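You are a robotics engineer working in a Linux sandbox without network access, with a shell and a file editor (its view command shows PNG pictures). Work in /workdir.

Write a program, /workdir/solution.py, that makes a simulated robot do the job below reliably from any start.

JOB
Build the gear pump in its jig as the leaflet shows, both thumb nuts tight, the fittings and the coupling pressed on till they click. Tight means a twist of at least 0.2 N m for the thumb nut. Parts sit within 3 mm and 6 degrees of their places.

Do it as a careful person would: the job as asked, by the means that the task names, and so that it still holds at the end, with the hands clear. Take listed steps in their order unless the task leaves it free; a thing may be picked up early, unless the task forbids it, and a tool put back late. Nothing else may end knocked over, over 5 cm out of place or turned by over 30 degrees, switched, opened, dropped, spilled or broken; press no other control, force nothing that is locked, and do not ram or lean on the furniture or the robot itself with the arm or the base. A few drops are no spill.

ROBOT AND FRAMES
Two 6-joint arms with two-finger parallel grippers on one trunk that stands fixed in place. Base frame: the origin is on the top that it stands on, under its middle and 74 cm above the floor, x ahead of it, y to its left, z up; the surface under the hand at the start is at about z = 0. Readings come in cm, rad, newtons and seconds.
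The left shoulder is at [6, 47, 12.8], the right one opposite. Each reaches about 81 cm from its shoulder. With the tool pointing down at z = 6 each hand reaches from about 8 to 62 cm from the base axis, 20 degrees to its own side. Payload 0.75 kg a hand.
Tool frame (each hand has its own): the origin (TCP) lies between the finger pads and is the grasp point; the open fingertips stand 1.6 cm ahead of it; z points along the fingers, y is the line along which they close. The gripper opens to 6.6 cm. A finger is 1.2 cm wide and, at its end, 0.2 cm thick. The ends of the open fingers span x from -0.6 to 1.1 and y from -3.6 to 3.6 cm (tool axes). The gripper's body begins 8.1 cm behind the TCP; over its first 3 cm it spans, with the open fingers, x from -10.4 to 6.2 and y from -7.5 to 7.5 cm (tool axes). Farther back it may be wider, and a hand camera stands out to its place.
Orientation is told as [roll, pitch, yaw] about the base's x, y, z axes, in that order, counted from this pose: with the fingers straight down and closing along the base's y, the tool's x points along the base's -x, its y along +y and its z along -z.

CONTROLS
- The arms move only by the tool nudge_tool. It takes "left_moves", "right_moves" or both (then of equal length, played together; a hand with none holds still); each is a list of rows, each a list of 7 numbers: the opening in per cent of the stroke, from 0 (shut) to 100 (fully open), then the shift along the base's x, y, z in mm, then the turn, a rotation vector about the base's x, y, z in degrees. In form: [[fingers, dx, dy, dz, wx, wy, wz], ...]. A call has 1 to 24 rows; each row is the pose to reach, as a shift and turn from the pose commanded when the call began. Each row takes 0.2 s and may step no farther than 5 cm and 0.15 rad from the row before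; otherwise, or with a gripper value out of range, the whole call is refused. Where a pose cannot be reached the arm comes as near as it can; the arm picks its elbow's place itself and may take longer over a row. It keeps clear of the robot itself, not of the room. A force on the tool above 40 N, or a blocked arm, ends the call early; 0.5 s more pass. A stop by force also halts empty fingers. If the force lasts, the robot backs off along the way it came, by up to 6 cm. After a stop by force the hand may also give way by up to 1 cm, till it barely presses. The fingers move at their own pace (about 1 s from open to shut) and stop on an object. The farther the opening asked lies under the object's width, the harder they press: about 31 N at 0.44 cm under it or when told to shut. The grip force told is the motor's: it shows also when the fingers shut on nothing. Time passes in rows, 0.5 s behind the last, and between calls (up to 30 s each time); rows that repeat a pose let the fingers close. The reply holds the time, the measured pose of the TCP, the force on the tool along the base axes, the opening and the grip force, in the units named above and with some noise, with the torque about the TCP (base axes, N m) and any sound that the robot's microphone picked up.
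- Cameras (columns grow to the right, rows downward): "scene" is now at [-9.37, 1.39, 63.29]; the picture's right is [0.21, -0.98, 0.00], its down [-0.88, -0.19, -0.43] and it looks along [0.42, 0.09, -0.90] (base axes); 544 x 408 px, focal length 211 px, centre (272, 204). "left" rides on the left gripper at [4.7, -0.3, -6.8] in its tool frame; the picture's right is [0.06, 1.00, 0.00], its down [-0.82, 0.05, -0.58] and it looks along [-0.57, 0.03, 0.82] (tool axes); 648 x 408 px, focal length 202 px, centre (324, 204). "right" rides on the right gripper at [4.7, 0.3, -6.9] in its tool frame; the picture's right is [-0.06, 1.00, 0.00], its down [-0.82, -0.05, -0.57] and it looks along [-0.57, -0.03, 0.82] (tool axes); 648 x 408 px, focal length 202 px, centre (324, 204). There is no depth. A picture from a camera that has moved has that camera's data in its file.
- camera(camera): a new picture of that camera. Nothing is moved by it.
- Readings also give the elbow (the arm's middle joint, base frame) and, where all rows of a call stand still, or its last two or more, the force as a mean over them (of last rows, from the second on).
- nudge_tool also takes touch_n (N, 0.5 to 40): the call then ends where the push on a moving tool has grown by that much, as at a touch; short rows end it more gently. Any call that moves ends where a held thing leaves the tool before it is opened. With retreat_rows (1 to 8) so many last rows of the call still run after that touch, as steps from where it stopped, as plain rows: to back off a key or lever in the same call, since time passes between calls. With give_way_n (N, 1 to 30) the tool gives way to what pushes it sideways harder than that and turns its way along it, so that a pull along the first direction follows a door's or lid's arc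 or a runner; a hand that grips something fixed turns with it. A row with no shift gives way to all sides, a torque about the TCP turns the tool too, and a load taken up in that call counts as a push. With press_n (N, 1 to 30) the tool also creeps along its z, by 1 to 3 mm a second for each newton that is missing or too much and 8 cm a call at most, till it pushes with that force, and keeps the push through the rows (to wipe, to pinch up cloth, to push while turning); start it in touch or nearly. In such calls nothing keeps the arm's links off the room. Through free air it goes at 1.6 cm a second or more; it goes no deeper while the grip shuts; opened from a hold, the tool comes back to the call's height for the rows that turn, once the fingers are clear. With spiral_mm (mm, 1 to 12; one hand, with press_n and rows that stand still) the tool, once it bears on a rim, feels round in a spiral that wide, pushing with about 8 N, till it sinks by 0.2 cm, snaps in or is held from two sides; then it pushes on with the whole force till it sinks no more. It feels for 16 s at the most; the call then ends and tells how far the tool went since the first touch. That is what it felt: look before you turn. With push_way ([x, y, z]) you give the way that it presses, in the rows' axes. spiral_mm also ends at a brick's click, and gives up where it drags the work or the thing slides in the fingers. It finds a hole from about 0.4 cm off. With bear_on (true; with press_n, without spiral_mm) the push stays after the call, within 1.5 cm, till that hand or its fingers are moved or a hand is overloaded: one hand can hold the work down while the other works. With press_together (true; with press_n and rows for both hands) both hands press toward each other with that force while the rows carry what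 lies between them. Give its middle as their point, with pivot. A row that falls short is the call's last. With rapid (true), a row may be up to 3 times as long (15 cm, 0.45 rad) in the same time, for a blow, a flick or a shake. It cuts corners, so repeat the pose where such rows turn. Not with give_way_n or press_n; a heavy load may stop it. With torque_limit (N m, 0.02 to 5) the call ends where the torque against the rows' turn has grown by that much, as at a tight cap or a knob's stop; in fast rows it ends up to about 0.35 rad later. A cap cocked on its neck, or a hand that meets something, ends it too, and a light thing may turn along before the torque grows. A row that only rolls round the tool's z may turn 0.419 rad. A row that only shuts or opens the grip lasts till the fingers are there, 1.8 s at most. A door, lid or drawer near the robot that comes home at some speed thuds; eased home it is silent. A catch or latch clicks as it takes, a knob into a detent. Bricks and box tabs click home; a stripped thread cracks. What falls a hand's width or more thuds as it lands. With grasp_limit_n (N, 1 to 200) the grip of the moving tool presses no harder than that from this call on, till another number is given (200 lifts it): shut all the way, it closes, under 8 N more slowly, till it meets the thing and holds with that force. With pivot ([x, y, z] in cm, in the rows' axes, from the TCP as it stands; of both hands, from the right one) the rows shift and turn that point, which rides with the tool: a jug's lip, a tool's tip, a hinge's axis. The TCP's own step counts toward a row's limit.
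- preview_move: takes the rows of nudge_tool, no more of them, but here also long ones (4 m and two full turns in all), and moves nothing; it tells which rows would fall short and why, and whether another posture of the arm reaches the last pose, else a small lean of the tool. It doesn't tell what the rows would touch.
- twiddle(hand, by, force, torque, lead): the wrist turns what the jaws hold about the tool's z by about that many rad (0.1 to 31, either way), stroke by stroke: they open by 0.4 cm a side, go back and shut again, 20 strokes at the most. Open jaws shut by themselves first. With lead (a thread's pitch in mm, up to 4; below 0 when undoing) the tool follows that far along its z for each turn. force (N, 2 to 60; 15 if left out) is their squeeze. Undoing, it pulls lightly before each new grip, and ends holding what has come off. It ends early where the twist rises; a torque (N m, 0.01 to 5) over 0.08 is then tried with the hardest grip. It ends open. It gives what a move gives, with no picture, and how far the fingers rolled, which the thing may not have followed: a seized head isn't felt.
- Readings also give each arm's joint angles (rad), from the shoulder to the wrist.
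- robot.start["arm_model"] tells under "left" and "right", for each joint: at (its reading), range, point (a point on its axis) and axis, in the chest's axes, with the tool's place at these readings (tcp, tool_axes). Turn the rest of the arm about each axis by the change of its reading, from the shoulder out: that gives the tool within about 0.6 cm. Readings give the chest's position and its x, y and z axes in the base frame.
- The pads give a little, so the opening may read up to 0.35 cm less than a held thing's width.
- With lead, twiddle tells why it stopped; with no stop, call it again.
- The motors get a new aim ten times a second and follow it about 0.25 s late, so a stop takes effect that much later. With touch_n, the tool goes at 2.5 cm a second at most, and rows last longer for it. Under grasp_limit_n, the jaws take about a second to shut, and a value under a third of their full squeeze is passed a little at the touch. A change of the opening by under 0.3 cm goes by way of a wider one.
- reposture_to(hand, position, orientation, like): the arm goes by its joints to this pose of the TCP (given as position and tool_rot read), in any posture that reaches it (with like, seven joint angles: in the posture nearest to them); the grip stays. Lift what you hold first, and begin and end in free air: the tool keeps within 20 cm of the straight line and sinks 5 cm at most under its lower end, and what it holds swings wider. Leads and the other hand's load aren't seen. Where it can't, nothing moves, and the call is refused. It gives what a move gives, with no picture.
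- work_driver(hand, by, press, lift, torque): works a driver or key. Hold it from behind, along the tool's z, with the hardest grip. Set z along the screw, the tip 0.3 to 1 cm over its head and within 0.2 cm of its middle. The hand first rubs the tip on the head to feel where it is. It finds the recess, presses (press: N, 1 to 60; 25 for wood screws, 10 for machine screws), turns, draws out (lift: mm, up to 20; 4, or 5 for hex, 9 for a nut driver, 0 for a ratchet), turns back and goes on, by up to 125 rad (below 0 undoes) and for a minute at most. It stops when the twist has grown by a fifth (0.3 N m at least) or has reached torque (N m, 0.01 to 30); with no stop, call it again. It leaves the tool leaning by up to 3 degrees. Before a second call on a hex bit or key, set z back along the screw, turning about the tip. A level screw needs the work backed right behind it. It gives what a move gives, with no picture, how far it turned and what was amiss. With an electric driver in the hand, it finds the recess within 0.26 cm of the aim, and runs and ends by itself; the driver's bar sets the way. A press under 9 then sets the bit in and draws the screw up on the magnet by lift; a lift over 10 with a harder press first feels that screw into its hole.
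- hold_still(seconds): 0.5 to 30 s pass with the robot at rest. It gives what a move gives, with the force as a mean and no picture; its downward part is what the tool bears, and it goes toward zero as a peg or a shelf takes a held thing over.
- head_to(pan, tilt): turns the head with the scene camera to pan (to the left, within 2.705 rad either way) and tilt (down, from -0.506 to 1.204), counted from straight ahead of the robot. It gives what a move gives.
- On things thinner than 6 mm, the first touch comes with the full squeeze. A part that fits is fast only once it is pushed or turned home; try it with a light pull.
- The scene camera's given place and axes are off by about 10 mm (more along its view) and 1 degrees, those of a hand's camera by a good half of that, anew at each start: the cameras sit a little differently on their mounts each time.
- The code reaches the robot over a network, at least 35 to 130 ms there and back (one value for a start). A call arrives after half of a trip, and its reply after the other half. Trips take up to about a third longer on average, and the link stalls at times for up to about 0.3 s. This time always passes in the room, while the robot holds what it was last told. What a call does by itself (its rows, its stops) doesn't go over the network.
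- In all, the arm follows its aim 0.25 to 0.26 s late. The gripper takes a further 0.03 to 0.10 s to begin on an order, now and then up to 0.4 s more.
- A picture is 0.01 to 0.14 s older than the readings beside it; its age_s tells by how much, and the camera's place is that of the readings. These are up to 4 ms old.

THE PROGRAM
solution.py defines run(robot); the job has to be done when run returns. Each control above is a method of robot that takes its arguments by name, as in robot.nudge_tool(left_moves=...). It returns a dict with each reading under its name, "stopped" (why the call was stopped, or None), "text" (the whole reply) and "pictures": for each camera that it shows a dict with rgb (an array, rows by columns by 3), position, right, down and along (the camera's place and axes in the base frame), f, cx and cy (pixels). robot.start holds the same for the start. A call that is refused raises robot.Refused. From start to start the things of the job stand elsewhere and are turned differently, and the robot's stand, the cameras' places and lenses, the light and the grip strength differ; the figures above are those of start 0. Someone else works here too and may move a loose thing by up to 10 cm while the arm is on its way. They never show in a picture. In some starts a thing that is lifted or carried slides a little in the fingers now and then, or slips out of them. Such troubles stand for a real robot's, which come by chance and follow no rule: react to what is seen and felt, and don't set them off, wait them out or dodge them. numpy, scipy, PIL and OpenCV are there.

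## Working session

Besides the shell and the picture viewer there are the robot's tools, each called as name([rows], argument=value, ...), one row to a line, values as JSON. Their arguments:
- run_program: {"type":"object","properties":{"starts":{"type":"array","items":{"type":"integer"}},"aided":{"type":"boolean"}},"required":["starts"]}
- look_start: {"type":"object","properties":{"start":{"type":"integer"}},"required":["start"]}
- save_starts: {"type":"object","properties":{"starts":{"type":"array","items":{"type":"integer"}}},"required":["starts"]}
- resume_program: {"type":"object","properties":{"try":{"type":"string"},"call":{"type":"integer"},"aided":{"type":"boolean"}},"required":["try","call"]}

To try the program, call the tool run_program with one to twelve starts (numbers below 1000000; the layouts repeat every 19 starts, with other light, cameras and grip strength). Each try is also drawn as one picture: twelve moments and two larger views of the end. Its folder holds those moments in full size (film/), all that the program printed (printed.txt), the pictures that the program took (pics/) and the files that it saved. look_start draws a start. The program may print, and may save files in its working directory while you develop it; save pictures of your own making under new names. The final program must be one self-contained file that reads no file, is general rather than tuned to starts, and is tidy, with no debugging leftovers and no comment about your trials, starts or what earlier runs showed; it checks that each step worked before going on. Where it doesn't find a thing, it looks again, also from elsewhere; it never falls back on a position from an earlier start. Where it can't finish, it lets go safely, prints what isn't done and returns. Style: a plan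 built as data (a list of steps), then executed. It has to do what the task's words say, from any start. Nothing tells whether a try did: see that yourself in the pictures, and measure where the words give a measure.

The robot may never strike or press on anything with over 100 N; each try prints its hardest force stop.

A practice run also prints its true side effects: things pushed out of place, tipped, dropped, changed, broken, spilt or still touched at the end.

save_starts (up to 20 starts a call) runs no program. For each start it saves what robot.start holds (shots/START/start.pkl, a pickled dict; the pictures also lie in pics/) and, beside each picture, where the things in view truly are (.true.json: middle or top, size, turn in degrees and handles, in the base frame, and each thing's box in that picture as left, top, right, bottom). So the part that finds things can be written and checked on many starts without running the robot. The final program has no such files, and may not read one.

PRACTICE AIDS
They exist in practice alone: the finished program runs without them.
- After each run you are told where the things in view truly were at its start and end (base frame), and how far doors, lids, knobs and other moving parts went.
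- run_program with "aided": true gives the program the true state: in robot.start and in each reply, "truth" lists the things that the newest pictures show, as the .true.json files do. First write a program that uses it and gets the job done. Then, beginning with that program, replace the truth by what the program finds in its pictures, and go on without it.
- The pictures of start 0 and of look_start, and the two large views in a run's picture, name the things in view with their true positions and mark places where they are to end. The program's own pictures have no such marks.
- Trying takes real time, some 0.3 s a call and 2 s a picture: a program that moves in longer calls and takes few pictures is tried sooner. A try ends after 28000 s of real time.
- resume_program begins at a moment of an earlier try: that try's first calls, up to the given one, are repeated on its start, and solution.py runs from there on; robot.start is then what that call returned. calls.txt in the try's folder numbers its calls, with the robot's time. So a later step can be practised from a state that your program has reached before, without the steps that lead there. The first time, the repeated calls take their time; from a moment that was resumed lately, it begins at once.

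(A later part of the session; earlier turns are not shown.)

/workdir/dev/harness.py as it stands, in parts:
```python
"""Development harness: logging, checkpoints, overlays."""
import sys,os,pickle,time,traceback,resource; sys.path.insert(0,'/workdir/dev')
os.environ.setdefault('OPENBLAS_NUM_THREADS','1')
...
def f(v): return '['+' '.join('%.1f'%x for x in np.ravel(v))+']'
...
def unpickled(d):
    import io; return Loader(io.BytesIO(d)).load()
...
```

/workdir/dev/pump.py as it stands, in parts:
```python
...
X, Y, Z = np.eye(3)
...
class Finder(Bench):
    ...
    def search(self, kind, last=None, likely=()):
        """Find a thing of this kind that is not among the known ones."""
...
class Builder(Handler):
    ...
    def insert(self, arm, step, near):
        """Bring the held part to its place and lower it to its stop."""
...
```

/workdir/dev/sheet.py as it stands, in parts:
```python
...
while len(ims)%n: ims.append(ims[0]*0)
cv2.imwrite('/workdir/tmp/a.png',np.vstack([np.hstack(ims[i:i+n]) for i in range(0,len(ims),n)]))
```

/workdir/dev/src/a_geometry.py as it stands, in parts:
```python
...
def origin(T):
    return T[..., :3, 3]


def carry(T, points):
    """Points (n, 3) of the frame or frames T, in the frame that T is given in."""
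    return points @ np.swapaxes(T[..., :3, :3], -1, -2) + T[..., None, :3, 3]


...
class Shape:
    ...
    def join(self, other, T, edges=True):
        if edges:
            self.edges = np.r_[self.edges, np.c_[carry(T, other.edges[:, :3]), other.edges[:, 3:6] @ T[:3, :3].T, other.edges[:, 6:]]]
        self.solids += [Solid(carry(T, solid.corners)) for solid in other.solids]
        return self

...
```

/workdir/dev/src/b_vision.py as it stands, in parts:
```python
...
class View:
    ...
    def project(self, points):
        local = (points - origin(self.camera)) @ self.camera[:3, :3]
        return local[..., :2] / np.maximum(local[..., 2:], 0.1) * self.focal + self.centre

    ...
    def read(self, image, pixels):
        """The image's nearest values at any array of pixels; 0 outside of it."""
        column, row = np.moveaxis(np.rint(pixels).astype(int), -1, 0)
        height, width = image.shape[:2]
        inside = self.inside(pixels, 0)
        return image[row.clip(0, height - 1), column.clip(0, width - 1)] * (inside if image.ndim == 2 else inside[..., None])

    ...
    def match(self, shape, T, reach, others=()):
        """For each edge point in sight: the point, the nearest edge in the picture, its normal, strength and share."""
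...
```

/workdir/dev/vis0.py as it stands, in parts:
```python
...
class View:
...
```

```bash
cd /workdir; sed -n 200,352p runs/030_start75/dbg.txt | cut -c1-200
```

```text
== c341 7 washer t 493 cpu 68 08:18
  hold washer [22.6 3.0 1.2] -> [36.3 -0.7 5.7] right 5.3 leans 0 0 yaws 171 135
  #85 c344 measure washer [-0.1 0.2 -3.3 0.0 0.0 1.4] n22 merit 1.19 err [-0.9 -1.5 -4.0] tilt 0/0
  hold washer [22.5 3.1 0.9] -> [36.3 -0.7 5.7] right 5.3 leans 0 0 yaws 172 135
  #86 c347 measure washer [0.4 -0.1 0.9 0.0 0.0 0.3] n52 merit 0.88 err [-0.5 -1.6 -3.1] tilt 0/0
  c348 settle [0.3 -0.2 -8.0 -0.1 0.0 -0.1]
  c349 lower [-0.6 -0.5 0.4 -0.1 -0.0 0.1] z 1.09 F [0.7 1.6 3.4] w 3.76
  c350 shut -> 1.88 34.1N
  #87 c357 GAUGE washer firm [0.4 -0.1 -0.6 0.2 -0.9 0.0] merits 0.69 0.69 0.69 before err [0.1 -2.1 -2.1] tilt 0/0 after err [-0.3 -1.9 -1.5] tilt 1/0
  #88 c360 fit jig [-0.2 -1.2 -1.1 -0.1 0.1 -0.1] sup 1.00 n79
  c363 lower [0.1 0.8 -0.7 0.3 0.8 0.3] z 7.01 F [-0.4 -0.4 3.3] w 1.88
  #89 c364 fit jig [-0.1 -1.1 -0.5 -0.1 0.0 -0.1] sup 1.00 n72
  c367 settle [-0.7 0.3 -9.1 0.0 -0.7 0.5]
  c371 lower [0.5 0.5 1.2 0.7 0.5 0.3] z 6.31 F [-0.7 -0.9 5.3] w 1.88
  c373 lower [-0.2 -0.2 8.3 0.4 -0.2 0.1] z 6.32 F [-11.0 -14.4 -2.2] w 1.88
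  #90 c381 GAUGE washer firm [-0.0 -0.0 -0.0 0.2 -0.3 0.1] merits 0.67 0.67 0.68 before err [-0.1 -1.4 -1.1] tilt 0/1 after err [-0.1 -1.4 -1.1] tilt 0/1
  #91 c384 fit jig [0.0 -0.8 -0.6 -0.1 0.0 -0.1] sup 1.00 n79
  c385 lower [-0.6 -0.1 -1.8 -0.3 0.4 0.0] z 6.95 F [3.0 4.3 3.5] w 1.85
  #92 c386 fit jig [-0.0 -0.9 -0.6 -0.1 0.0 -0.0] sup 1.00 n71
  c386 settle [0.0 -0.5 -13.1 0.3 -0.4 -0.1]
  c391 lower [-0.1 0.3 1.3 -0.2 0.2 -0.1] z 6.32 F [-10.7 -16.0 -2.0] w 1.91
  c393 lower [0.1 0.1 7.9 0.3 -0.1 0.1] z 6.28 F [-11.5 -16.3 -2.9] w 1.91
  #93 c401 GAUGE washer firm [0.0 -0.1 -0.1 0.1 -0.2 0.1] merits 0.66 0.65 0.67 before err [0.2 -1.6 -1.7] tilt 0/1 after err [0.1 -1.6 -1.6] tilt 0/1
  #94 c404 fit jig [-0.1 -0.9 -0.5 -0.1 0.0 -0.1] sup 1.00 n81
  c406 lower [-0.1 -1.9 -3.1 -0.7 0.6 0.1] z 6.83 F [-11.6 -14.7 -2.6] w 1.86
  #95 c407 fit jig [-0.2 -1.0 -0.5 -0.0 0.0 -0.0] sup 1.00 n70
  c410 settle [0.1 -1.2 -9.6 -0.1 -0.9 0.1]
  c416 lower [-0.3 0.2 1.1 0.3 0.5 0.2] z 6.30 F [-11.1 -14.4 0.1] w 1.86
  c418 lower [0.0 0.1 8.0 0.9 -0.7 0.1] z 6.29 F [5.8 10.2 11.6] w 1.87
  #96 c426 GAUGE washer firm [-0.0 -0.0 -0.1 0.1 -0.1 0.2] merits 0.66 0.67 0.67 before err [-0.4 -1.5 -1.7] tilt 0/1 after err [-0.4 -1.6 -1.7] tilt 1/1
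  #97 c429 fit jig [-0.1 -1.0 -0.6 -0.1 0.0 -0.1] sup 1.00 n77
  c430 lower [0.2 0.4 -3.9 0.2 0.6 0.1] z 6.74 F [4.1 6.5 3.8] w 1.86
  #98 c431 fit jig [-0.3 -0.7 -0.4 -0.1 0.0 -0.1] sup 1.00 n68
  c434 settle [0.7 -1.3 -9.7 -0.6 -1.2 -0.1]
  c438 lower [-0.0 0.9 2.3 0.8 0.7 0.2] z 6.44 F [4.7 5.2 7.8] w 1.86
  #99 c446 GAUGE washer firm [-0.6 0.1 -0.4 -0.1 -1.7 0.0] merits 0.73 0.72 0.73 before err [0.2 -1.4 -2.4] tilt 0/14 after err [0.7 -1.7 -2.0] tilt 2/14
  #100 c449 fit jig [-0.1 -0.8 -0.3 -0.0 0.0 -0.0] sup 0.84 n105
  c453 lower [1.1 1.6 4.7 0.4 -0.5 -0.0] z 7.63 F [-3.9 -5.5 -4.3] w 1.85
  #101 c454 fit jig [-0.3 -1.0 -0.5 -0.0 0.0 -0.0] sup 1.00 n78
  c457 settle [0.9 0.5 -13.7 -0.0 0.2 0.1]
  c463 lower [1.2 1.7 1.5 0.3 -0.8 -0.1] z 6.35 F [7.0 6.6 12.0] w 1.87
  c465 lower [0.3 0.1 8.6 0.3 -0.2 -0.1] z 6.36 F [-10.9 -15.5 3.1] w 1.87
TROUBLE c467 the washer does not go in
== c467 recover t 640 cpu 84 08:25
  #102 c474 GAUGE washer firm [-0.1 0.0 -0.0 -0.1 -1.4 -0.2] merits 0.66 0.67 0.67 before err [0.0 -1.8 -1.2] tilt 1/13 after err [0.1 -1.9 -1.2] tilt 2/13
  #103 c480 GAUGE washer firm [-0.1 -0.1 0.0 -0.0 -0.9 -0.2] merits 0.65 0.68 0.65 before err [-0.4 -0.8 -1.8] tilt 0/11 after err [-0.2 -0.8 -1.8] tilt 1/11
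  c482 settle [0.6 1.1 -11.4 -0.1 -0.2 0.1]
  c485 lower [-0.8 -0.4 12.5 -0.0 0.1 0.3] z 0.65 F [-0.4 -3.4 8.3] w 1.86
  hold washer [22.1 -2.2 1.2] -> [36.3 -0.7 5.7] right 6.0 leans 0 0 yaws 179 30
  #104 c489 measure washer [-0.0 0.2 -3.0 0.0 0.0 6.9] n59 merit 1.15 err [-0.5 -0.5 -3.7] tilt 0/0
  hold washer [22.1 -2.2 0.9] -> [36.3 -0.7 5.7] right 6.1 leans 0 0 yaws 171 30
  #105 c492 measure washer [0.4 -0.2 0.9 0.0 0.0 0.7] n52 merit 0.88 err [-0.1 -0.7 -2.8] tilt 0/0
  c495 settle [-0.7 0.2 -3.0 0.1 0.7 0.0]
  c498 lower [-0.5 0.9 -1.6 -0.1 -0.7 -0.1] z 0.91 F [0.2 1.2 4.1] w 3.78
  c499 shut -> 1.87 33.1N
  #106 c507 GAUGE washer firm [0.0 -0.2 0.1 0.1 0.1 0.0] merits 0.70 0.70 0.70 before err [-1.9 -3.2 -2.2] tilt 0/0 after err [-1.9 -3.1 -2.2] tilt 0/0
  #107 c510 fit jig [0.8 -1.9 -0.5 -0.1 0.0 -0.0] sup 1.00 n84
  c512 lower [-1.9 0.5 -4.7 -0.5 -0.2 0.1] z 6.67 F [-9.9 -16.4 -1.9] w 1.87
  #108 c513 fit jig [0.2 -1.7 -0.5 -0.1 0.0 0.0] sup 1.00 n78
  c516 settle [-0.8 -0.4 -10.7 0.7 0.7 -0.0]
  c522 lower [0.2 0.4 1.0 -0.0 -0.9 -0.1] z 6.29 F [-6.0 -7.4 1.8] w 1.87
  c524 lower [-0.0 -0.0 8.0 0.3 -0.3 0.0] z 6.29 F [-2.6 -4.1 3.1] w 1.86
  #109 c532 GAUGE washer SLID [0.4 -0.0 -1.7 0.1 -10.0 0.5] merits 0.61 0.68 0.68 before err [-1.6 -2.1 -3.0] tilt 0/17 after err [-1.1 -1.8 -1.3] tilt 10/17
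TROUBLE c532 the washer has slid too far in the fingers
== c532 recover t 720 cpu 94 08:28
  #110 c539 GAUGE washer firm [-0.1 -0.0 0.1 0.2 -2.3 1.1] merits 0.71 0.71 0.70 before err [-0.8 -2.3 -0.4] tilt 9/16 after err [-0.8 -2.3 -0.5] tilt 11/16
  #111 c545 GAUGE washer firm [-1.0 -0.0 0.3 -0.1 -0.5 1.1] merits 0.57 0.59 0.57 before err [-1.7 -2.1 -1.1] tilt 0/5 after err [-2.4 -1.6 -1.6] tilt 0/5
  c547 settle [0.2 -0.1 -11.0 -0.3 0.1 0.1]
  c550 lower [-0.3 -0.4 13.2 -0.3 -0.0 -0.1] z 0.72 F [-1.5 -14.5 3.7] w 1.88
  hold washer [18.0 -10.0 -0.0] -> [36.3 -0.7 5.7] right 3.2 leans 0 0 yaws -60 105
  #112 c554 measure washer [-1.2 -1.8 -1.5 -0.2 -0.1 -0.0] n59 merit 1.50 err [-0.6 -1.8 -2.0] tilt 0/0
  hold washer [17.9 -10.2 -0.2] -> [36.3 -0.7 5.7] right 3.2 leans 0 0 yaws -60 105
  #113 c557 measure washer [-0.4 0.5 -0.3 -0.2 -0.0 0.0] n61 merit 1.07 err [-0.9 -1.3 -2.3] tilt 0/0
  c558 settle [0.1 0.1 -5.9 0.0 0.1 0.3]
  c559 lower [-0.8 0.9 -0.3 -0.3 0.1 0.5] z 0.34 F [-3.1 -7.4 1.9] w 3.74
  c560 shut -> 1.86 33.0N
  #114 c568 GAUGE washer firm [-0.7 -0.0 -0.9 -0.1 0.0 -0.0] merits 0.67 0.62 0.63 before err [0.0 -0.7 -1.7] tilt 0/0 after err [0.2 -1.4 -0.8] tilt 0/0
  #115 c571 fit jig [0.0 -1.0 -0.3 -0.1 0.0 -0.1] sup 1.00 n113
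  c573 lower [-0.5 -0.1 -0.9 0.0 0.3 -0.1] z 7.06 F [-0.7 -0.9 3.0] w 1.86
  #116 c574 fit jig [0.2 -1.1 -0.6 -0.1 0.0 -0.1] sup 0.99 n111
  c574 settle [-0.0 0.2 -14.2 -0.0 -0.3 0.1]
  c577 lower [-0.2 -0.1 -1.2 -0.1 0.3 -0.1] z 6.06 F [2.9 4.6 2.8] w 1.86
  c582 lower [0.7 1.0 1.2 0.6 -0.4 -0.5] z 5.60 F [-6.5 -9.5 0.3] w 1.86
  #117 c585 fit jig [0.2 -1.0 -0.4 -0.1 0.0 -0.1] sup 1.00 n117
  #118 c585 check washer [0.4 0.8 0.8 0.1 -0.1 0.0] n48 merit 1.19 err [-0.6 -1.1 -0.1] tilt 0/0
  #119 c585 check washer [-0.0 -0.0 1.2 -0.1 -0.1 -0.0] n46 merit 1.19 err [-0.6 -1.2 -0.3] tilt 0/0
  accept True 0.00 0.00
  TRUTH small washer [0.1 5.5] z [5.7, 6.0] yaw 123.0 tilt 0
== c585 8 washer t 790 cpu 102 08:31
  hold washer [14.0 0.0 0.0] -> [36.4 -11.5 5.7] right 3.0 leans 0 0 yaws -99 -135
  #120 c588 measure washer [1.2 -1.6 -1.7 -0.1 0.1 -0.0] n59 merit 1.56 err [-1.1 -1.6 -2.2] tilt 0/0
  hold washer [14.1 -0.2 -0.2] -> [36.4 -11.5 5.7] right 3.0 leans 0 0 yaws -99 -135
  #121 c591 measure washer [-0.1 0.7 -0.3 -0.2 0.1 -0.0] n61 merit 1.52 err [-1.2 -0.9 -2.5] tilt 0/0
  c593 settle [-0.7 0.7 -5.4 0.2 -0.1 -0.2]
  c594 lower [-0.2 0.9 0.5 -0.6 0.7 -0.0] z 0.41 F [-3.7 -12.1 0.2] w 3.86
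  c595 shut -> 1.83 33.1N
  #122 c602 GAUGE washer firm [-0.7 -0.1 -0.4 0.3 -0.0 0.0] merits 0.72 0.72 0.72 before err [-0.8 -1.6 -1.1] tilt 0/0 after err [-0.3 -1.1 -0.7] tilt 0/0
  #123 c605 fit jig [-0.8 -0.9 -0.1 -0.0 0.0 -0.0] sup 0.86 n101
  c606 lower [-0.5 -1.0 -1.6 -0.0 0.3 -0.1] z 7.03 F [1.5 3.3 3.0] w 1.83
  #124 c607 fit jig [-1.1 -1.1 0.0 -0.0 0.1 -0.0] sup 1.00 n76
  c610 settle [-0.3 0.8 -11.9 -0.3 -0.4 0.0]
  c613 lower [-0.2 0.6 -0.6 0.4 0.7 -0.0] z 6.20 F [1.9 3.3 3.4] w 1.83
  c617 lower [-0.1 0.5 0.3 0.1 0.2 -0.1] z 5.59 F [2.0 3.7 9.2] w 1.83
  #125 c620 fit jig [-0.8 -0.9 0.2 -0.0 0.0 -0.0] sup 1.00 n82
  #126 c620 check washer [-0.4 0.4 0.9 -0.2 0.0 0.0] n52 merit 1.08 err [-0.9 -1.4 0.7] tilt 0/0
  #127 c620 check washer [0.3 -0.2 1.4 -0.1 -0.0 0.0] n51 merit 1.04 err [-0.7 -1.2 -0.2] tilt 1/0
  accept True 0.00 0.00
  TRUTH small washer [0.1 5.5] z [5.7, 6.0] yaw 123.0 tilt 0
  TRUTH small washer [0.0 -5.3] z [5.7, 6.0] yaw 30.0 tilt 0
== c620 9 bush t 833 cpu 106 08:33
  hold bush [34.3 7.6 -0.0] -> [36.3 -4.6 4.7] left 9.1 leans 8 7 yaws 105 -45
  #128 c624 measure bush [0.2 0.6 -0.2 0.0 0.0 -0.0] n67 merit 1.40 err [-0.5 0.3 -0.2] tilt 0/0
  hold bush [34.3 7.6 -0.0] -> [36.3 -4.6 4.7] left 9.1 leans 8 7 yaws 105 -45
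  #129 c627 measure bush [-0.4 0.4 -1.0 -0.0 -0.0 0.0] n95 merit 1.29 err [-0.9 0.7 -1.2] tilt 0/0
  c629 settle [0.8 -0.4 -3.7 -0.3 0.1 -0.1]
  c631 lower [-0.8 -0.5 -1.0 0.3 -0.1 0.1] z 1.28 F [-2.5 3.6 2.7] w 4.0
  c632 shut -> 2.05 33.2N
  #130 c640 GAUGE bush firm [-0.1 0.1 -0.1 -0.4 2.1 0.1] merits 0.59 0.60 0.61 before err [-0.5 -0.1 -1.7] tilt 0/1 after err [-0.9 0.2 -1.6] tilt 2/1
  #131 c643 fit jig [-0.6 1.5 -0.4 0.0 -0.2 0.3] sup 0.94 n348
  c645 lower [1.0 0.4 -0.4 0.5 -0.1 0.1] z 8.42 F [-1.4 4.2 1.2] w 2.05
  c648 settle [-0.1 -0.5 -26.5 -1.4 -0.3 -0.1]
  c651 lower [0.3 0.2 13.1 1.3 0.1 -0.2] z 7.47 F [3.6 -6.7 0.3] w 2.05
  #132 c652 fit jig [-0.5 1.8 -2.3 0.3 0.0 -0.0] sup 0.86 n336
  c655 settle [-0.0 1.1 -33.6 -0.4 0.4 -0.1]
  c659 lower [-0.9 1.1 18.5 1.2 -0.1 -0.0] z 6.87 F [10.0 -17.2 -0.4] w 2.05
  #133 c667 GAUGE bush SLID [4.8 0.0 2.2 -0.1 18.5 0.6] merits 0.31 0.67 0.67 before err [-2.5 2.7 -1.1] tilt 0/17 after err [-1.2 1.5 -3.4] tilt 19/17
TROUBLE c667 the bush has slid too far in the fingers
== c667 recover t 898 cpu 115 08:36
  #134 c674 GAUGE bush firm [0.3 -0.0 -0.6 0.0 -0.0 -0.1] merits 0.71 0.71 0.71 before err [-2.4 1.6 -3.1] tilt 19/17 after err [-2.2 1.4 -2.5] tilt 19/17
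  #135 c680 GAUGE bush firm [0.2 0.0 -0.7 -0.1 -0.6 0.1] merits 0.83 0.83 0.83 before err [-0.8 -3.5 -3.5] tilt 0/1 after err [-0.7 -3.1 -2.8] tilt 0/1
  c682 settle [1.1 0.6 -9.8 -0.1 -0.2 -0.0]
  c687 lower [0.6 -1.4 3.6 0.2 -0.3 -0.1] z -0.24 F [-0.3 8.9 1.5] w 2.05
  hold bush [14.0 -4.0 0.0] -> [36.3 -4.6 4.7] right 3.1 leans 0 0 yaws -113 -150
  #136 c692 measure bush [-1.1 0.9 -1.4 -0.1 -0.0 -0.0] n67 merit 1.50 err [-1.5 -0.1 -1.4] tilt 0/0
  hold bush [13.9 -3.9 -0.1] -> [36.3 -4.6 4.7] right 3.1 leans 0 0 yaws -113 -150
  #137 c695 measure bush [0.3 -0.2 -0.3 0.6 -0.7 0.0] n96 merit 1.38 err [-1.3 -0.4 -1.7] tilt 1/0
  c698 settle [1.5 -0.7 -4.7 -0.2 0.3 -0.3]
  c700 lower [0.6 -0.4 -2.4 -0.4 -1.0 -0.2] z 1.09 F [-0.8 -4.7 0.8] w 4.07
  c701 shut -> 2.06 33.1N
  #138 c708 GAUGE bush firm [-0.4 -0.3 -0.2 1.1 0.2 0.0] merits 0.64 0.66 0.66 before err [-1.2 -1.3 -0.8] tilt 0/2 after err [-0.8 -1.2 -0.6] tilt 1/2
  #139 c711 fit jig [-0.8 -0.6 -0.1 -0.1 -0.5 -0.2] sup 0.86 n305
  c713 lower [-1.0 0.6 0.4 0.6 1.0 0.3] z 8.53 F [10.9 15.6 1.0] w 2.06
  c714 settle [-0.0 0.2 -38.6 -0.4 -0.8 -0.0]
  c718 lower [0.3 -0.3 -2.0 -0.1 1.2 -0.2] z 5.98 F [-5.9 -6.1 -0.5] w 2.06
  #140 c719 fit jig [-0.7 -1.2 -0.4 0.1 -0.4 -0.2] sup 0.88 n248
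  c722 settle [0.2 -0.3 -10.3 0.4 -0.9 0.2]
  c724 lower [-0.6 0.1 0.7 -0.3 0.7 -0.1] z 5.28 F [3.2 6.9 4.9] w 2.06
  c728 lower [0.7 0.1 3.3 0.4 -0.5 0.0] z 4.84 F [0.9 3.3 6.6] w 2.06
  #141 c731 fit jig [-0.8 -1.6 -0.1 0.4 -0.5 -0.0] sup 0.93 n290
  #142 c731 check bush [0.2 0.7 0.4 0.1 -1.2 -0.0] n70 merit 1.29 err [-1.5 -1.1 0.4] tilt 2/0
  #143 c731 check bush [-0.1 -0.2 -0.4 0.6 -1.8 -0.0] n78 merit 1.27 err [-1.6 -1.2 1.0] tilt 2/0
  accept True 0.00 0.00
  TRUTH flanged bush [0.0 1.5] z [4.7, 6.7] yaw 32.0 tilt 0
```

```bash
cd /workdir; cat > tmp/w1.py <<'E'
import re,glob,sys
for d in sorted(glob.glob('runs/029_*')+glob.glob('runs/030_*')):
    L=open(d+'/dbg.txt').read().split('\n'); cur=None; out=[]
    for i,l in enumerate(L):
        m=re.match(r'== c\d+ (\d+) (.*?) t ',l)
        if m: cur=m.group(2); ing=False
        if cur==sys.argv[1]:
            if 'GAUGE' in l: out.append('G'+l.split('after err')[-1].replace(' tilt ','t'))
            if ' lower ' in l:
                z=float(re.search(r' z ([-\d.]+)',l).group(1))
                if float(sys.argv[2])<z<float(sys.argv[3]): out.append('%.2f'%z)
            if 'accept True' in l: out.append('OK\n           ')
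    print(d[5:],' '.join(out).strip())
E
./py tmp/w1.py washer 5 6.6; ./py tmp/w1.py 'thumb nut' 5 7.0 | cut -c1-150
```

```text
029_start57 G [-0.7 0.6 -1.9]t0/0 6.51 6.12 OK
            G [-0.5 0.2 -1.3]t0/1 6.23 6.24 OK
029_start58 
029_start59 
029_start60 
029_start61 G [-1.7 -1.4 -1.0]t2/1 6.59 G [-1.7 -1.1 -0.9]t1/1 6.18 6.19 G [-1.3 -0.6 -0.4]t6/19 G [-0.8 -0.8 0.2]t9/20 G [-0.5 -0.9 -0.2]t1/11 G [-1.5 -1.6 -0.7]t2/1 5.70 5.65 OK
            G [0.2 -0.6 -1.0]t0/0 G [0.2 -0.6 -0.7]t1/3 6.42 5.98 OK
029_start62 
029_start63 
029_start64 
029_start65 
029_start66 
029_start67 
029_start68 
030_start69 G [-1.0 -0.0 -1.6]t0/1 6.08 5.99 OK
            G [0.4 1.2 -2.3]t0/0 5.86 5.87 OK
030_start70 G [0.6 -0.3 -0.6]t0/1 6.17 5.93 OK
            G [0.4 -0.1 -1.9]t1/1 6.25 6.07 OK
030_start71 G [1.2 -0.8 -1.1]t0/1 G [0.2 -0.1 -0.6]t2/6 6.21 5.89 OK
            G [-0.5 0.0 -0.7]t0/2 6.08 6.06 OK
030_start72 G [0.4 -0.6 -0.9]t1/1 G [0.1 -1.3 -0.4]t2/2 6.09 6.01 OK
            G [0.0 0.0 -1.0]t0/0 6.23 6.09 OK
030_start73 G [-0.2 -0.3 -1.2]t1/1 6.51 G [-1.2 -0.9 -1.5]t1/1 6.19 6.08 OK
            G [-0.1 -0.3 -0.8]t0/0 6.16 5.94 OK
030_start74 G [-0.3 -1.7 -1.3]t1/0 6.27 6.07 OK
            G [-0.3 -0.2 -2.2]t1/0 6.07 6.06 OK
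030_start75 G [-0.3 -1.9 -1.5]t1/0 6.31 6.32 G [-0.1 -1.4 -1.1]t0/1 6.32 6.28 G [0.1 -1.6 -1.6]t0/1 6.30 6.29 G [-0.4 -1.6 -1.7]t1/1 6.44 G [0.7 -1.7 -2.0]t2/14 6.35 6.36 G [0.1 -1.9 -1.2]t2/13 G [-0.2 -0.8 -1.8]t1/11 G [-1.9 -3.1 -2.2]t0/0 6.29 6.29 G [-1.1 -1.8 -1.3]t10/17 G [-0.8 -2.3 -0.5]t11/16 G [-2.4 -1.6 -1.6]t0/5 G [0.2 -1.4 -0.8]t0/0 6.06 5.60 OK
            G [-0.3 -1.1 -0.7]t0/0 6.20 5.59 OK
030_start77 G [-0.2 -0.1 -0.1]t0/1 6.28 6.06 OK
            G [-0.6 -0.8 -1.1]t0/0 6.11 6.10 OK
030_start78 G [-0.9 -0.7 -0.5]t1/1 6.11 5.99 OK
            G [0.3 0.4 -1.3]t0/1 6.11 6.04 OK
030_start79 G [-0.2 0.4 -0.1]t0/0 6.20 6.20 OK
            G [0.2 -1.1 -1.3]t1/0 6.27 6.20 OK
029_start57 G [0.1 -2.2 0.5]t1/0 G [-1.9 1.8 1.2]t1/1 6.78 OK
            G [0.0 -0.8 0.4]t1/0 6.69 6.96 6.85 OK
029_start58 
029_start59 
029_start60 
029_start61 G [-1.0 -0.0 0.8]t0/0 G [-1.1 -1.8 1.4]t2/1 6.93 6.83 6.94 OK
            G [-1.2 -0.8 1.5]t2/1 6.81 OK
029_start62 
029_start63 
029_start64 
029_start65 
029_start66 
029_start67 
029_start68 
030_start69 G [-1.0 -0.5 0.4]t0/1 6.79 6.60 6.87 6.68 6.79 OK
            G [-0.2 -0.7 0.7]t1/0 6.98 6.47 OK
030_start70 G [-0.7 0.9 1.0]t1/1 6.79 OK
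            G [0.4 -1.7 1.3]t1/0 6.75 OK
030_start71 G [0.1 -1.4 0.9]t1/0 6.73 6.69 6.85 OK
            G [-0.9 -0.8 -0.3]t1/0 G [-1.1 -1.5 1.4]t0/2 6.49 OK
030_start72 G [-0.9 -1.6 1.5]t1/0 6.79 OK
            G [-0.9 -1.4 1.4]t2/1 6.78 OK
030_start73 G [-1.0 -1.4 0.2]t0/0 6.65 OK
            G [-0.2 -1.3 0.3]t1/1 6.71 OK
030_start74 G [-1.3 2.3 -0.2]t0/0 G [-1.2 0.3 1.1]t1/0 6.73 OK
            G [-1.4 -0.8 0.1]t1/2 6.66 OK
030_start75 G [-1.0 -0.5 0.8]t1/0 6.78 6.77 OK
            G [-1.1 -1.4 1.5]t1/0 6.79 OK
030_start77 G [-1.7 -3.2 -0.6]t1/0 G [-1.3 0.2 -2.2]t2/66 6.30 G [-0.7 -1.3 1.4]t88/90 G [-1.5 -1.1 -0.8]t1/0 G [-0.8 0.9 0.8]t1/0 6.76 OK
            G [-0.7 -1.6 2.3]t0/2 OK
030_start78 G [-1.0 -0.6 1.1]t1/1 G [-1.3 -1.0 0.5]t3/2 6.71 OK
            G [-0.9 -1.1 0.6]t0/0 G [-0.8 -1.0 1.0]t0/1 6.73 OK
030_start79 G [0.2 -0.9 0.0]t0/0 6.70 OK
            G [-1.0 -2.3 1.4]t1/1 6.77 6.74 6.54 6.54 6.92 OK
```

```bash
cd /workdir; ls runs/030_start75/gauge runs/030_start75/fits | tr '\n' ' ' | cut -c1-600; cat > tmp/g1.py <<'E'
import sys; sys.path.insert(0,'/workdir/dev')
from harness import *
ims=[]
for a in sys.argv[1:]:
    r,n=a.split(':'); g=unpickled(open(f'/workdir/runs/{r}/gauge/{n}.pk','rb').read())
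    pic=g['looks'][-1][0]; v=View(pic,g['mount'])
    u=v.project(np.array([[0.3,0,1.4]]))[0]
    im=cv2.resize(cv2.getRectSubPix(pic['rgb'][:,:,::-1].copy(),(90,70),tuple(u)),(540,420),interpolation=cv2.INTER_CUBIC)[::-1,::-1].copy()
    cv2.putText(im,a+' '+f(10*origin(g['after'])),(4,16),0,0.5,(0,255,255),1); ims.append(im)
while len(ims)%3: ims.append(ims[0]*0)
cv2.imwrite('/workdir/tmp/a.png',np.vstack([np.hstack(ims[i:i+3]) for i in range(0,len(ims),3)]))
E
./py tmp/g1.py 030_start75:357 030_start75:507 030_start75:568 030_start75:446 030_start75:532 030_start69:$(grep -m1 'GAUGE washer' runs/030_start69/dbg.txt | sed 's/.* c\([0-9]*\) GAUGE.*/\1/')
```

```text
runs/030_start75/fits: 001.jpg 002.jpg 003.jpg 004.jpg 005.jpg 006.jpg 007.jpg 008.jpg 009.jpg 010.jpg 011.jpg 012.jpg 013.jpg 014.jpg 015.jpg 016.jpg 017.jpg 018.jpg 019.jpg 020.jpg 021.jpg 022.jpg 023.jpg 024.jpg 025.jpg 026.jpg 027.jpg 028.jpg 029.jpg 030.jpg 031.jpg 032.jpg 033.jpg 034.jpg 035.jpg 036.jpg 037.jpg 038.jpg 039.jpg 040.jpg 041.jpg 042.jpg 043.jpg 044.jpg 045.jpg 046.jpg 047.jpg 048.jpg 049.jpg 050.jpg 051.jpg 052.jpg 053.jpg 054.jpg 055.jpg 056.jpg 057.jpg 058.jpg 059.jpg 060.jpg 061.jpg 062.jpg 063.jpg 064.jpg 065.jpg 066.jpg 067.jpg 068.jpg 069.jpg 070.jpg 071.jpg 072.jpg 0
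```

View /workdir/tmp/a.png

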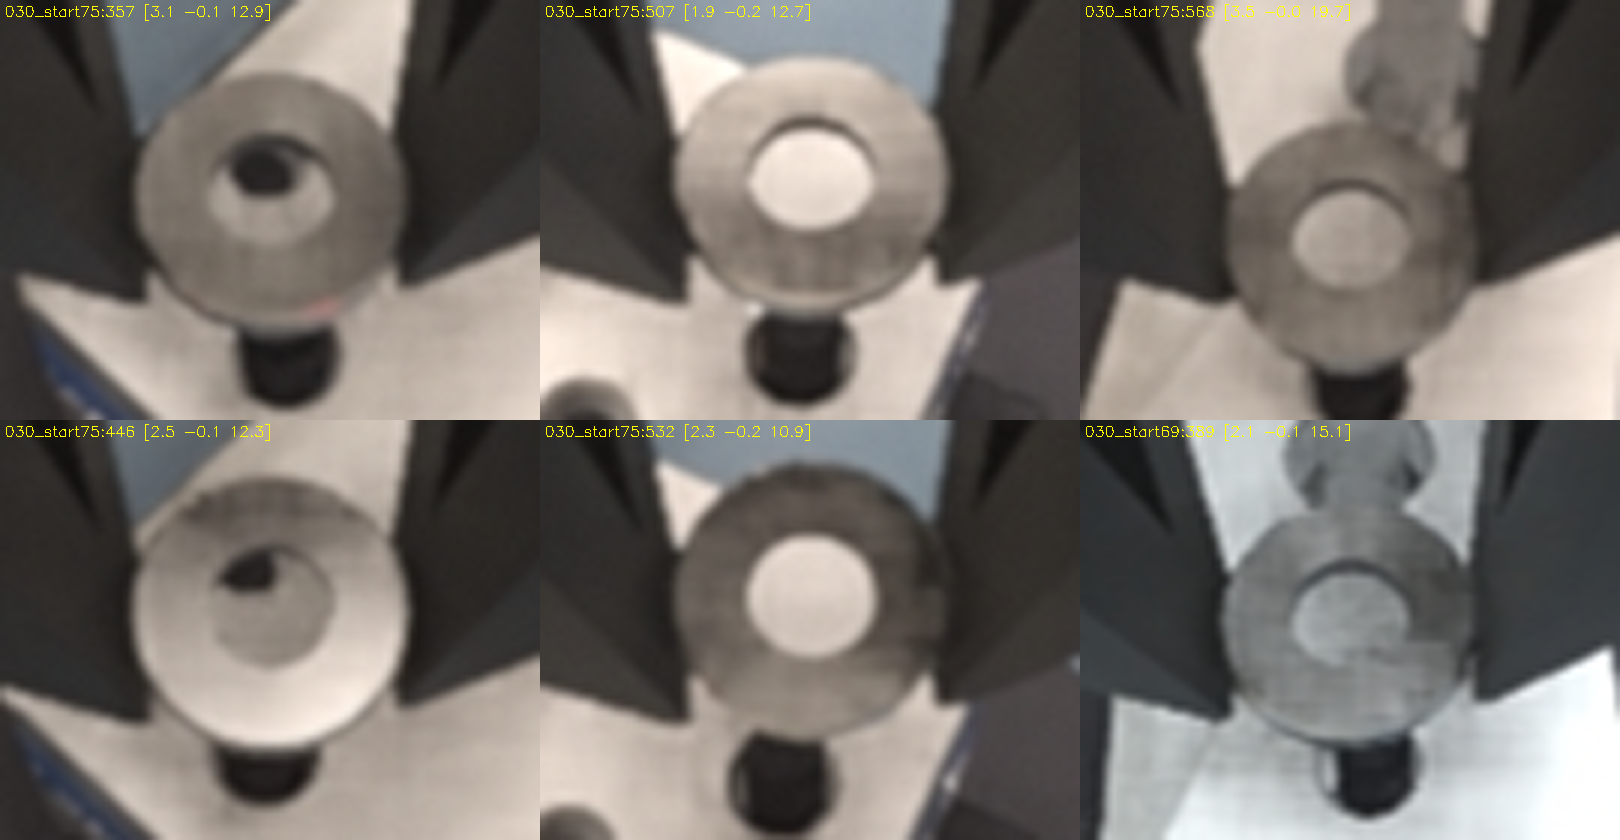

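```bash
cd /workdir; sed -n 346,352p runs/030_start75/calls.txt | cut -c1-400; ls runs/*/log.pk | tail -5; cat > tmp/g2.py <<'E'
import sys,glob; sys.path.insert(0,'/workdir/dev')
from harness import *
import collections
R=collections.defaultdict(list)
for d in sorted(glob.glob('/workdir/runs/030_*')):
    prev=None
    L=open(d+'/dbg.txt').read().split('\n')
    for i,l in enumerate(L):
        if 'shut ->' in l and 'GAUGE' in L[i+1]:
            n=int(L[i+1].split(' c')[1].split()[0])
            g=unpickled(open(f'{d}/gauge/{n}.pk','rb').read()); k=g['k']
            miss=float(L[i-1].split('[')[1].split()[2])
            p=carry(g['before'][0],k.grip*Z[None])[0]-k.pinch
            R[k.name].append((10*p[2]-miss,10*(origin(g['after'])-origin(g['before'][0]))[2]))
for k,v in R.items():
    v=np.array(v); print(k,'sunk',f(v[:,0])); print('      gauge',f(v[:,1]))
E
./py tmp/g2.py
```

```text
346 506.4 s nudge_tool
347 506.4 s camera
348 507.6 s nudge_tool
349 509.0 s nudge_tool
350 510.4 s nudge_tool
351 511.7 s nudge_tool
352 514.4 s nudge_tool
runs/029_start64/log.pk
runs/029_start65/log.pk
runs/029_start66/log.pk
runs/029_start67/log.pk
runs/029_start68/log.pk
idler axle sunk [-0.3 -1.6 -0.3 -0.2 -0.5 1.7 -0.2 -1.7 -0.3 -0.5 -0.9 -0.8]
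      gauge [-0.4 0.6 -0.3 0.1 -2.9 1.3 0.2 -0.2 -0.3 0.0 5.4 -0.1]
dowel sunk [-1.2 -0.5 -0.7 -0.4 -0.4 -0.7 -0.8 -0.8 -0.2 -1.5 -0.5 -0.3 -2.0 -1.5 -0.0 -0.5 -1.3 -1.2 -1.0 -0.3 -0.3]
      gauge [1.0 0.2 0.6 0.6 0.2 0.5 0.9 7.5 0.0 0.8 1.1 0.4 0.3 1.1 -0.1 0.4 0.1 1.2 2.5 0.5 0.4]
drive gear sunk [-0.8 -0.8 -0.4 -0.7 -0.9 -1.2 -0.6 -0.5 -0.5 -1.0]
      gauge [-1.2 0.0 0.7 -1.1 0.2 0.1 0.1 -0.3 0.2 0.1]
idler gear sunk [-0.1 -0.4 -0.6 -2.5 -0.6 -0.6 -0.2 -1.0 -0.1 -0.2]
      gauge [-0.3 0.1 0.3 0.2 0.2 2.8 -0.0 0.1 0.3 0.0]
housing sunk [-0.2 -1.3 -1.4 -0.2 -0.2 -0.2 -0.4 -0.9 -0.5 0.3 -0.1]
      gauge [-1.2 -0.8 -0.5 -0.2 -0.5 -0.2 -0.0 -0.9 6.4 -0.9 -0.1]
cover sunk [-1.1 -0.3 -0.2 -0.9 0.5 -0.1 0.1 -0.3 -0.3 -0.1]
      gauge [-0.1 0.2 6.9 -0.2 -0.3 0.1 -0.3 0.2 0.3 1.0]
washer sunk [-0.6 -0.8 -0.3 -1.9 -0.2 -0.5 -0.2 -0.3 -0.4 -1.2 -0.5 -0.2 -3.4 -2.3 4.4 4.7 -0.8 -0.1 -0.0 -1.7 -0.2 -0.2]
      gauge [-0.7 0.3 0.1 0.7 0.3 -0.3 -0.4 -0.2 -0.9 0.4 -0.6 -0.2 -0.6 0.1 -0.9 -0.4 -0.3 0.3 -0.4 -0.1 0.4 0.6]
bush sunk [-0.1 -0.3 -0.8 -0.1 -0.7 -0.2 -0.1 -0.5 -0.7 -0.0 -1.1]
      gauge [0.0 0.2 0.8 1.0 0.6 0.1 -0.1 -0.2 1.8 -0.0 0.2]
thumb nut sunk [-0.2 -0.5 -1.0 -0.2 -0.5 -0.1 -0.1 -1.8 -0.3 -1.0 -0.2 -1.1 0.0 -0.1 -0.2 -0.6 -0.4 -0.4 3.3 -5.2 -0.1 -0.8 -0.2 -1.7 -0.9 -1.3 -0.2 -1.1]
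      gauge [0.3 -0.7 0.1 -0.1 -0.1 -0.6 -0.6 -0.3 -0.4 -0.8 -0.6 0.1 -0.0 -0.0 -0.1 -0.3 -0.2 1.0 -0.6 1.0 -0.2 1.3 0.1 -0.2 -0.8 -0.5 -0.3 -0.3]
inlet fitting sunk [-0.4 -0.1 -0.4 -1.9 -2.4 -4.8 -0.3 -0.8 -0.9 -0.5 -0.4 -0.3]
      gauge [0.3 0.6 -0.5 0.2 -0.9 0.4 0.0 0.3 0.3 0.1 -0.3 0.5]
outlet fitting sunk [-1.0 -0.8 -1.2 -0.2 -0.7 -1.0 -1.0 -0.3 -0.3 -0.2]
      gauge [-0.4 0.2 -0.1 0.3 -0.3 0.1 0.5 1.0 0.1 -0.1]
coupling sunk [0.0 -0.1 -0.7 -1.1 -0.1 -1.2 -0.1 -0.7 -0.1 -0.3]
      gauge [0.5 0.2 0.2 0.2 0.2 0.0 0.3 0.7 0.1 0.2]
```

```bash
cd /workdir; cat > tmp/g3.py <<'E'
import re,glob,collections,numpy as np
M=collections.defaultdict(list)
for d in sorted(glob.glob('runs/02[6-9]_*')+glob.glob('runs/030_*')):
    try: L=open(d+'/dbg.txt').read().split('\n')
    except: continue
    for l in L:
        m=re.search(r'c(\d+) GAUGE (.*) (SLID|firm) (\[.*?\]) merits ([\d.-]+) ([\d.-]+) ([\d.-]+) before (.*)',l)
        if m:
            a,b,c=map(float,m.group(5,6,7)); M[m.group(2)].append(max(a,b,c))
            if max(b,c)-a>0.035 or max(a,b,c)<0.4: print(d[5:],m.group(1),m.group(2),m.group(3),m.group(4),a,b,c,m.group(8))
for k,v in M.items(): print(k,len(v),np.sort(v)[:6],np.median(v))
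E
./py tmp/g3.py | cut -c1-210
```

```text
029_start61 380 washer SLID [0.0 0.1 -2.1 0.2 -7.1 1.0] 0.59 0.65 0.65 err [-1.5 -0.6 -2.4] tilt 1/19 after err [-1.3 -0.6 -0.4] tilt 6/19
030_start69 145 dowel firm [-0.1 0.2 0.2 -0.2 -0.4 -0.4] 0.39 0.36 0.39 err [-1.1 0.3 -1.5] tilt 0/1 after err [-1.1 0.2 -1.7] tilt 1/1
030_start70 113 dowel firm [-0.9 0.2 0.6 -0.3 -1.4 0.0] 0.5 0.54 0.53 err [-0.7 0.5 -1.0] tilt 0/0 after err [-0.3 0.2 -1.6] tilt 1/0
030_start71 116 dowel firm [-1.1 0.2 0.2 -0.1 -0.8 -0.0] 0.46 0.49 0.51 err [0.3 1.0 0.3] tilt 0/1 after err [1.0 0.5 0.1] tilt 1/1
030_start71 461 cover SLID [0.0 0.1 6.9 0.3 0.3 -0.1] 0.44 0.88 0.88 err [0.3 0.9 6.8] tilt 0/1 after err [0.4 -0.1 -0.0] tilt 1/1
030_start71 523 washer firm [0.1 0.0 -0.0 -0.1 1.7 0.1] 0.75 0.79 0.78 err [0.2 -0.2 -0.6] tilt 0/6 after err [0.2 -0.1 -0.6] tilt 2/6
030_start72 190 dowel SLID [-5.7 0.4 7.5 -0.1 -3.2 2.2] 0.52 0.56 0.61 err [-0.9 0.6 -0.6] tilt 0/1 after err [-1.8 1.8 -9.8] tilt 4/1
030_start73 82 idler axle SLID [-9.6 0.1 -2.9 -0.0 -23.0 -0.3] 0.37 0.42 0.43 err [-0.6 -0.1 -0.5] tilt 0/1 after err [-3.2 -0.1 -1.7] tilt 23/1
030_start73 134 idler axle firm [0.6 0.1 1.3 -0.0 -2.0 0.1] 0.61 0.65 0.67 err [-5.0 -1.3 1.7] tilt 0/3 after err [-5.0 -1.3 0.4] tilt 2/3
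030_start74 144 dowel firm [-1.2 0.3 0.3 -0.5 -0.8 -0.4] 0.34 0.38 0.38 err [-1.8 -0.9 -0.9] tilt 0/1 after err [-1.1 -0.4 -1.3] tilt 1/1
030_start74 252 idler gear firm [0.5 0.1 2.8 -0.5 -0.9 0.0] 0.38 0.43 0.43 err [-1.3 -0.2 3.8] tilt 0/0 after err [-1.3 -0.8 1.0] tilt 1/0
030_start75 532 washer SLID [0.4 -0.0 -1.7 0.1 -10.0 0.5] 0.61 0.68 0.68 err [-1.6 -2.1 -3.0] tilt 0/17 after err [-1.1 -1.8 -1.3] tilt 10/17
030_start75 667 bush SLID [4.8 0.0 2.2 -0.1 18.5 0.6] 0.31 0.67 0.67 err [-2.5 2.7 -1.1] tilt 0/17 after err [-1.2 1.5 -3.4] tilt 19/17
030_start77 260 housing SLID [0.1 0.1 6.4 -0.3 -0.1 -0.1] 0.36 0.76 0.75 err [-0.3 0.1 6.1] tilt 0/0 after err [-0.3 0.2 -0.3] tilt 0/0
030_start77 472 thumb nut firm [-0.9 -0.5 1.0 -1.2 -0.7 -0.1] 0.17 0.17 0.21 err [-1.1 1.2 -1.3] tilt 0/66 after err [-1.3 0.2 -2.2] tilt 2/66
030_start77 796 thumb nut firm [0.4 0.0 1.3 -0.2 0.1 -3.3] 0.6 0.65 0.65 err [-0.6 -1.2 3.6] tilt 0/2 after err [-0.7 -1.6 2.3] tilt 0/2
030_start78 81 idler axle SLID [-2.2 0.3 5.4 0.3 0.8 0.3] 0.68 0.74 0.75 err [-0.4 1.2 -1.9] tilt 0/1 after err [-0.9 1.4 -7.7] tilt 0/1
030_start78 146 dowel SLID [-1.4 0.2 2.5 -0.2 -0.3 -0.3] 0.45 0.5 0.52 err [-0.8 0.0 -0.7] tilt 1/1 after err [-1.0 0.2 -3.6] tilt 1/1
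030_start78 166 dowel SLID [-1.8 0.1 0.9 -0.1 -1.9 0.2] 0.46 0.52 0.53 err [-0.6 -0.2 -3.7] tilt 0/2 after err [-0.9 0.5 -5.3] tilt 2/2
030_start79 113 dowel firm [-1.2 0.0 0.5 -0.0 -1.3 0.1] 0.51 0.53 0.55 err [-0.1 1.4 -1.1] tilt 0/0 after err [0.4 0.9 -1.6] tilt 1/0
idler axle 19 [0.43 0.44 0.46 0.48 0.51 0.51] 0.56
dowel 26 [0.38 0.39 0.43 0.43 0.46 0.51] 0.55
drive gear 12 [0.47 0.49 0.49 0.52 0.52 0.56] 0.575
idler gear 14 [0.43 0.6  0.65 0.65 0.66 0.66] 0.665
housing 20 [0.74 0.74 0.76 0.76 0.76 0.76] 0.78
cover 13 [0.78 0.8  0.81 0.81 0.81 0.82] 0.83
washer 44 [0.54 0.56 0.57 0.58 0.59 0.59] 0.675
bush 21 [0.61 0.66 0.67 0.67 0.68 0.69] 0.71
thumb nut 34 [0.21 0.55 0.63 0.63 0.63 0.65] 0.695
inlet fitting 14 [0.51 0.55 0.61 0.62 0.62 0.62] 0.64
outlet fitting 16 [0.49 0.62 0.63 0.64 0.66 0.67] 0.67
coupling 13 [0.54 0.72 0.72 0.72 0.73 0.74] 0.74
```

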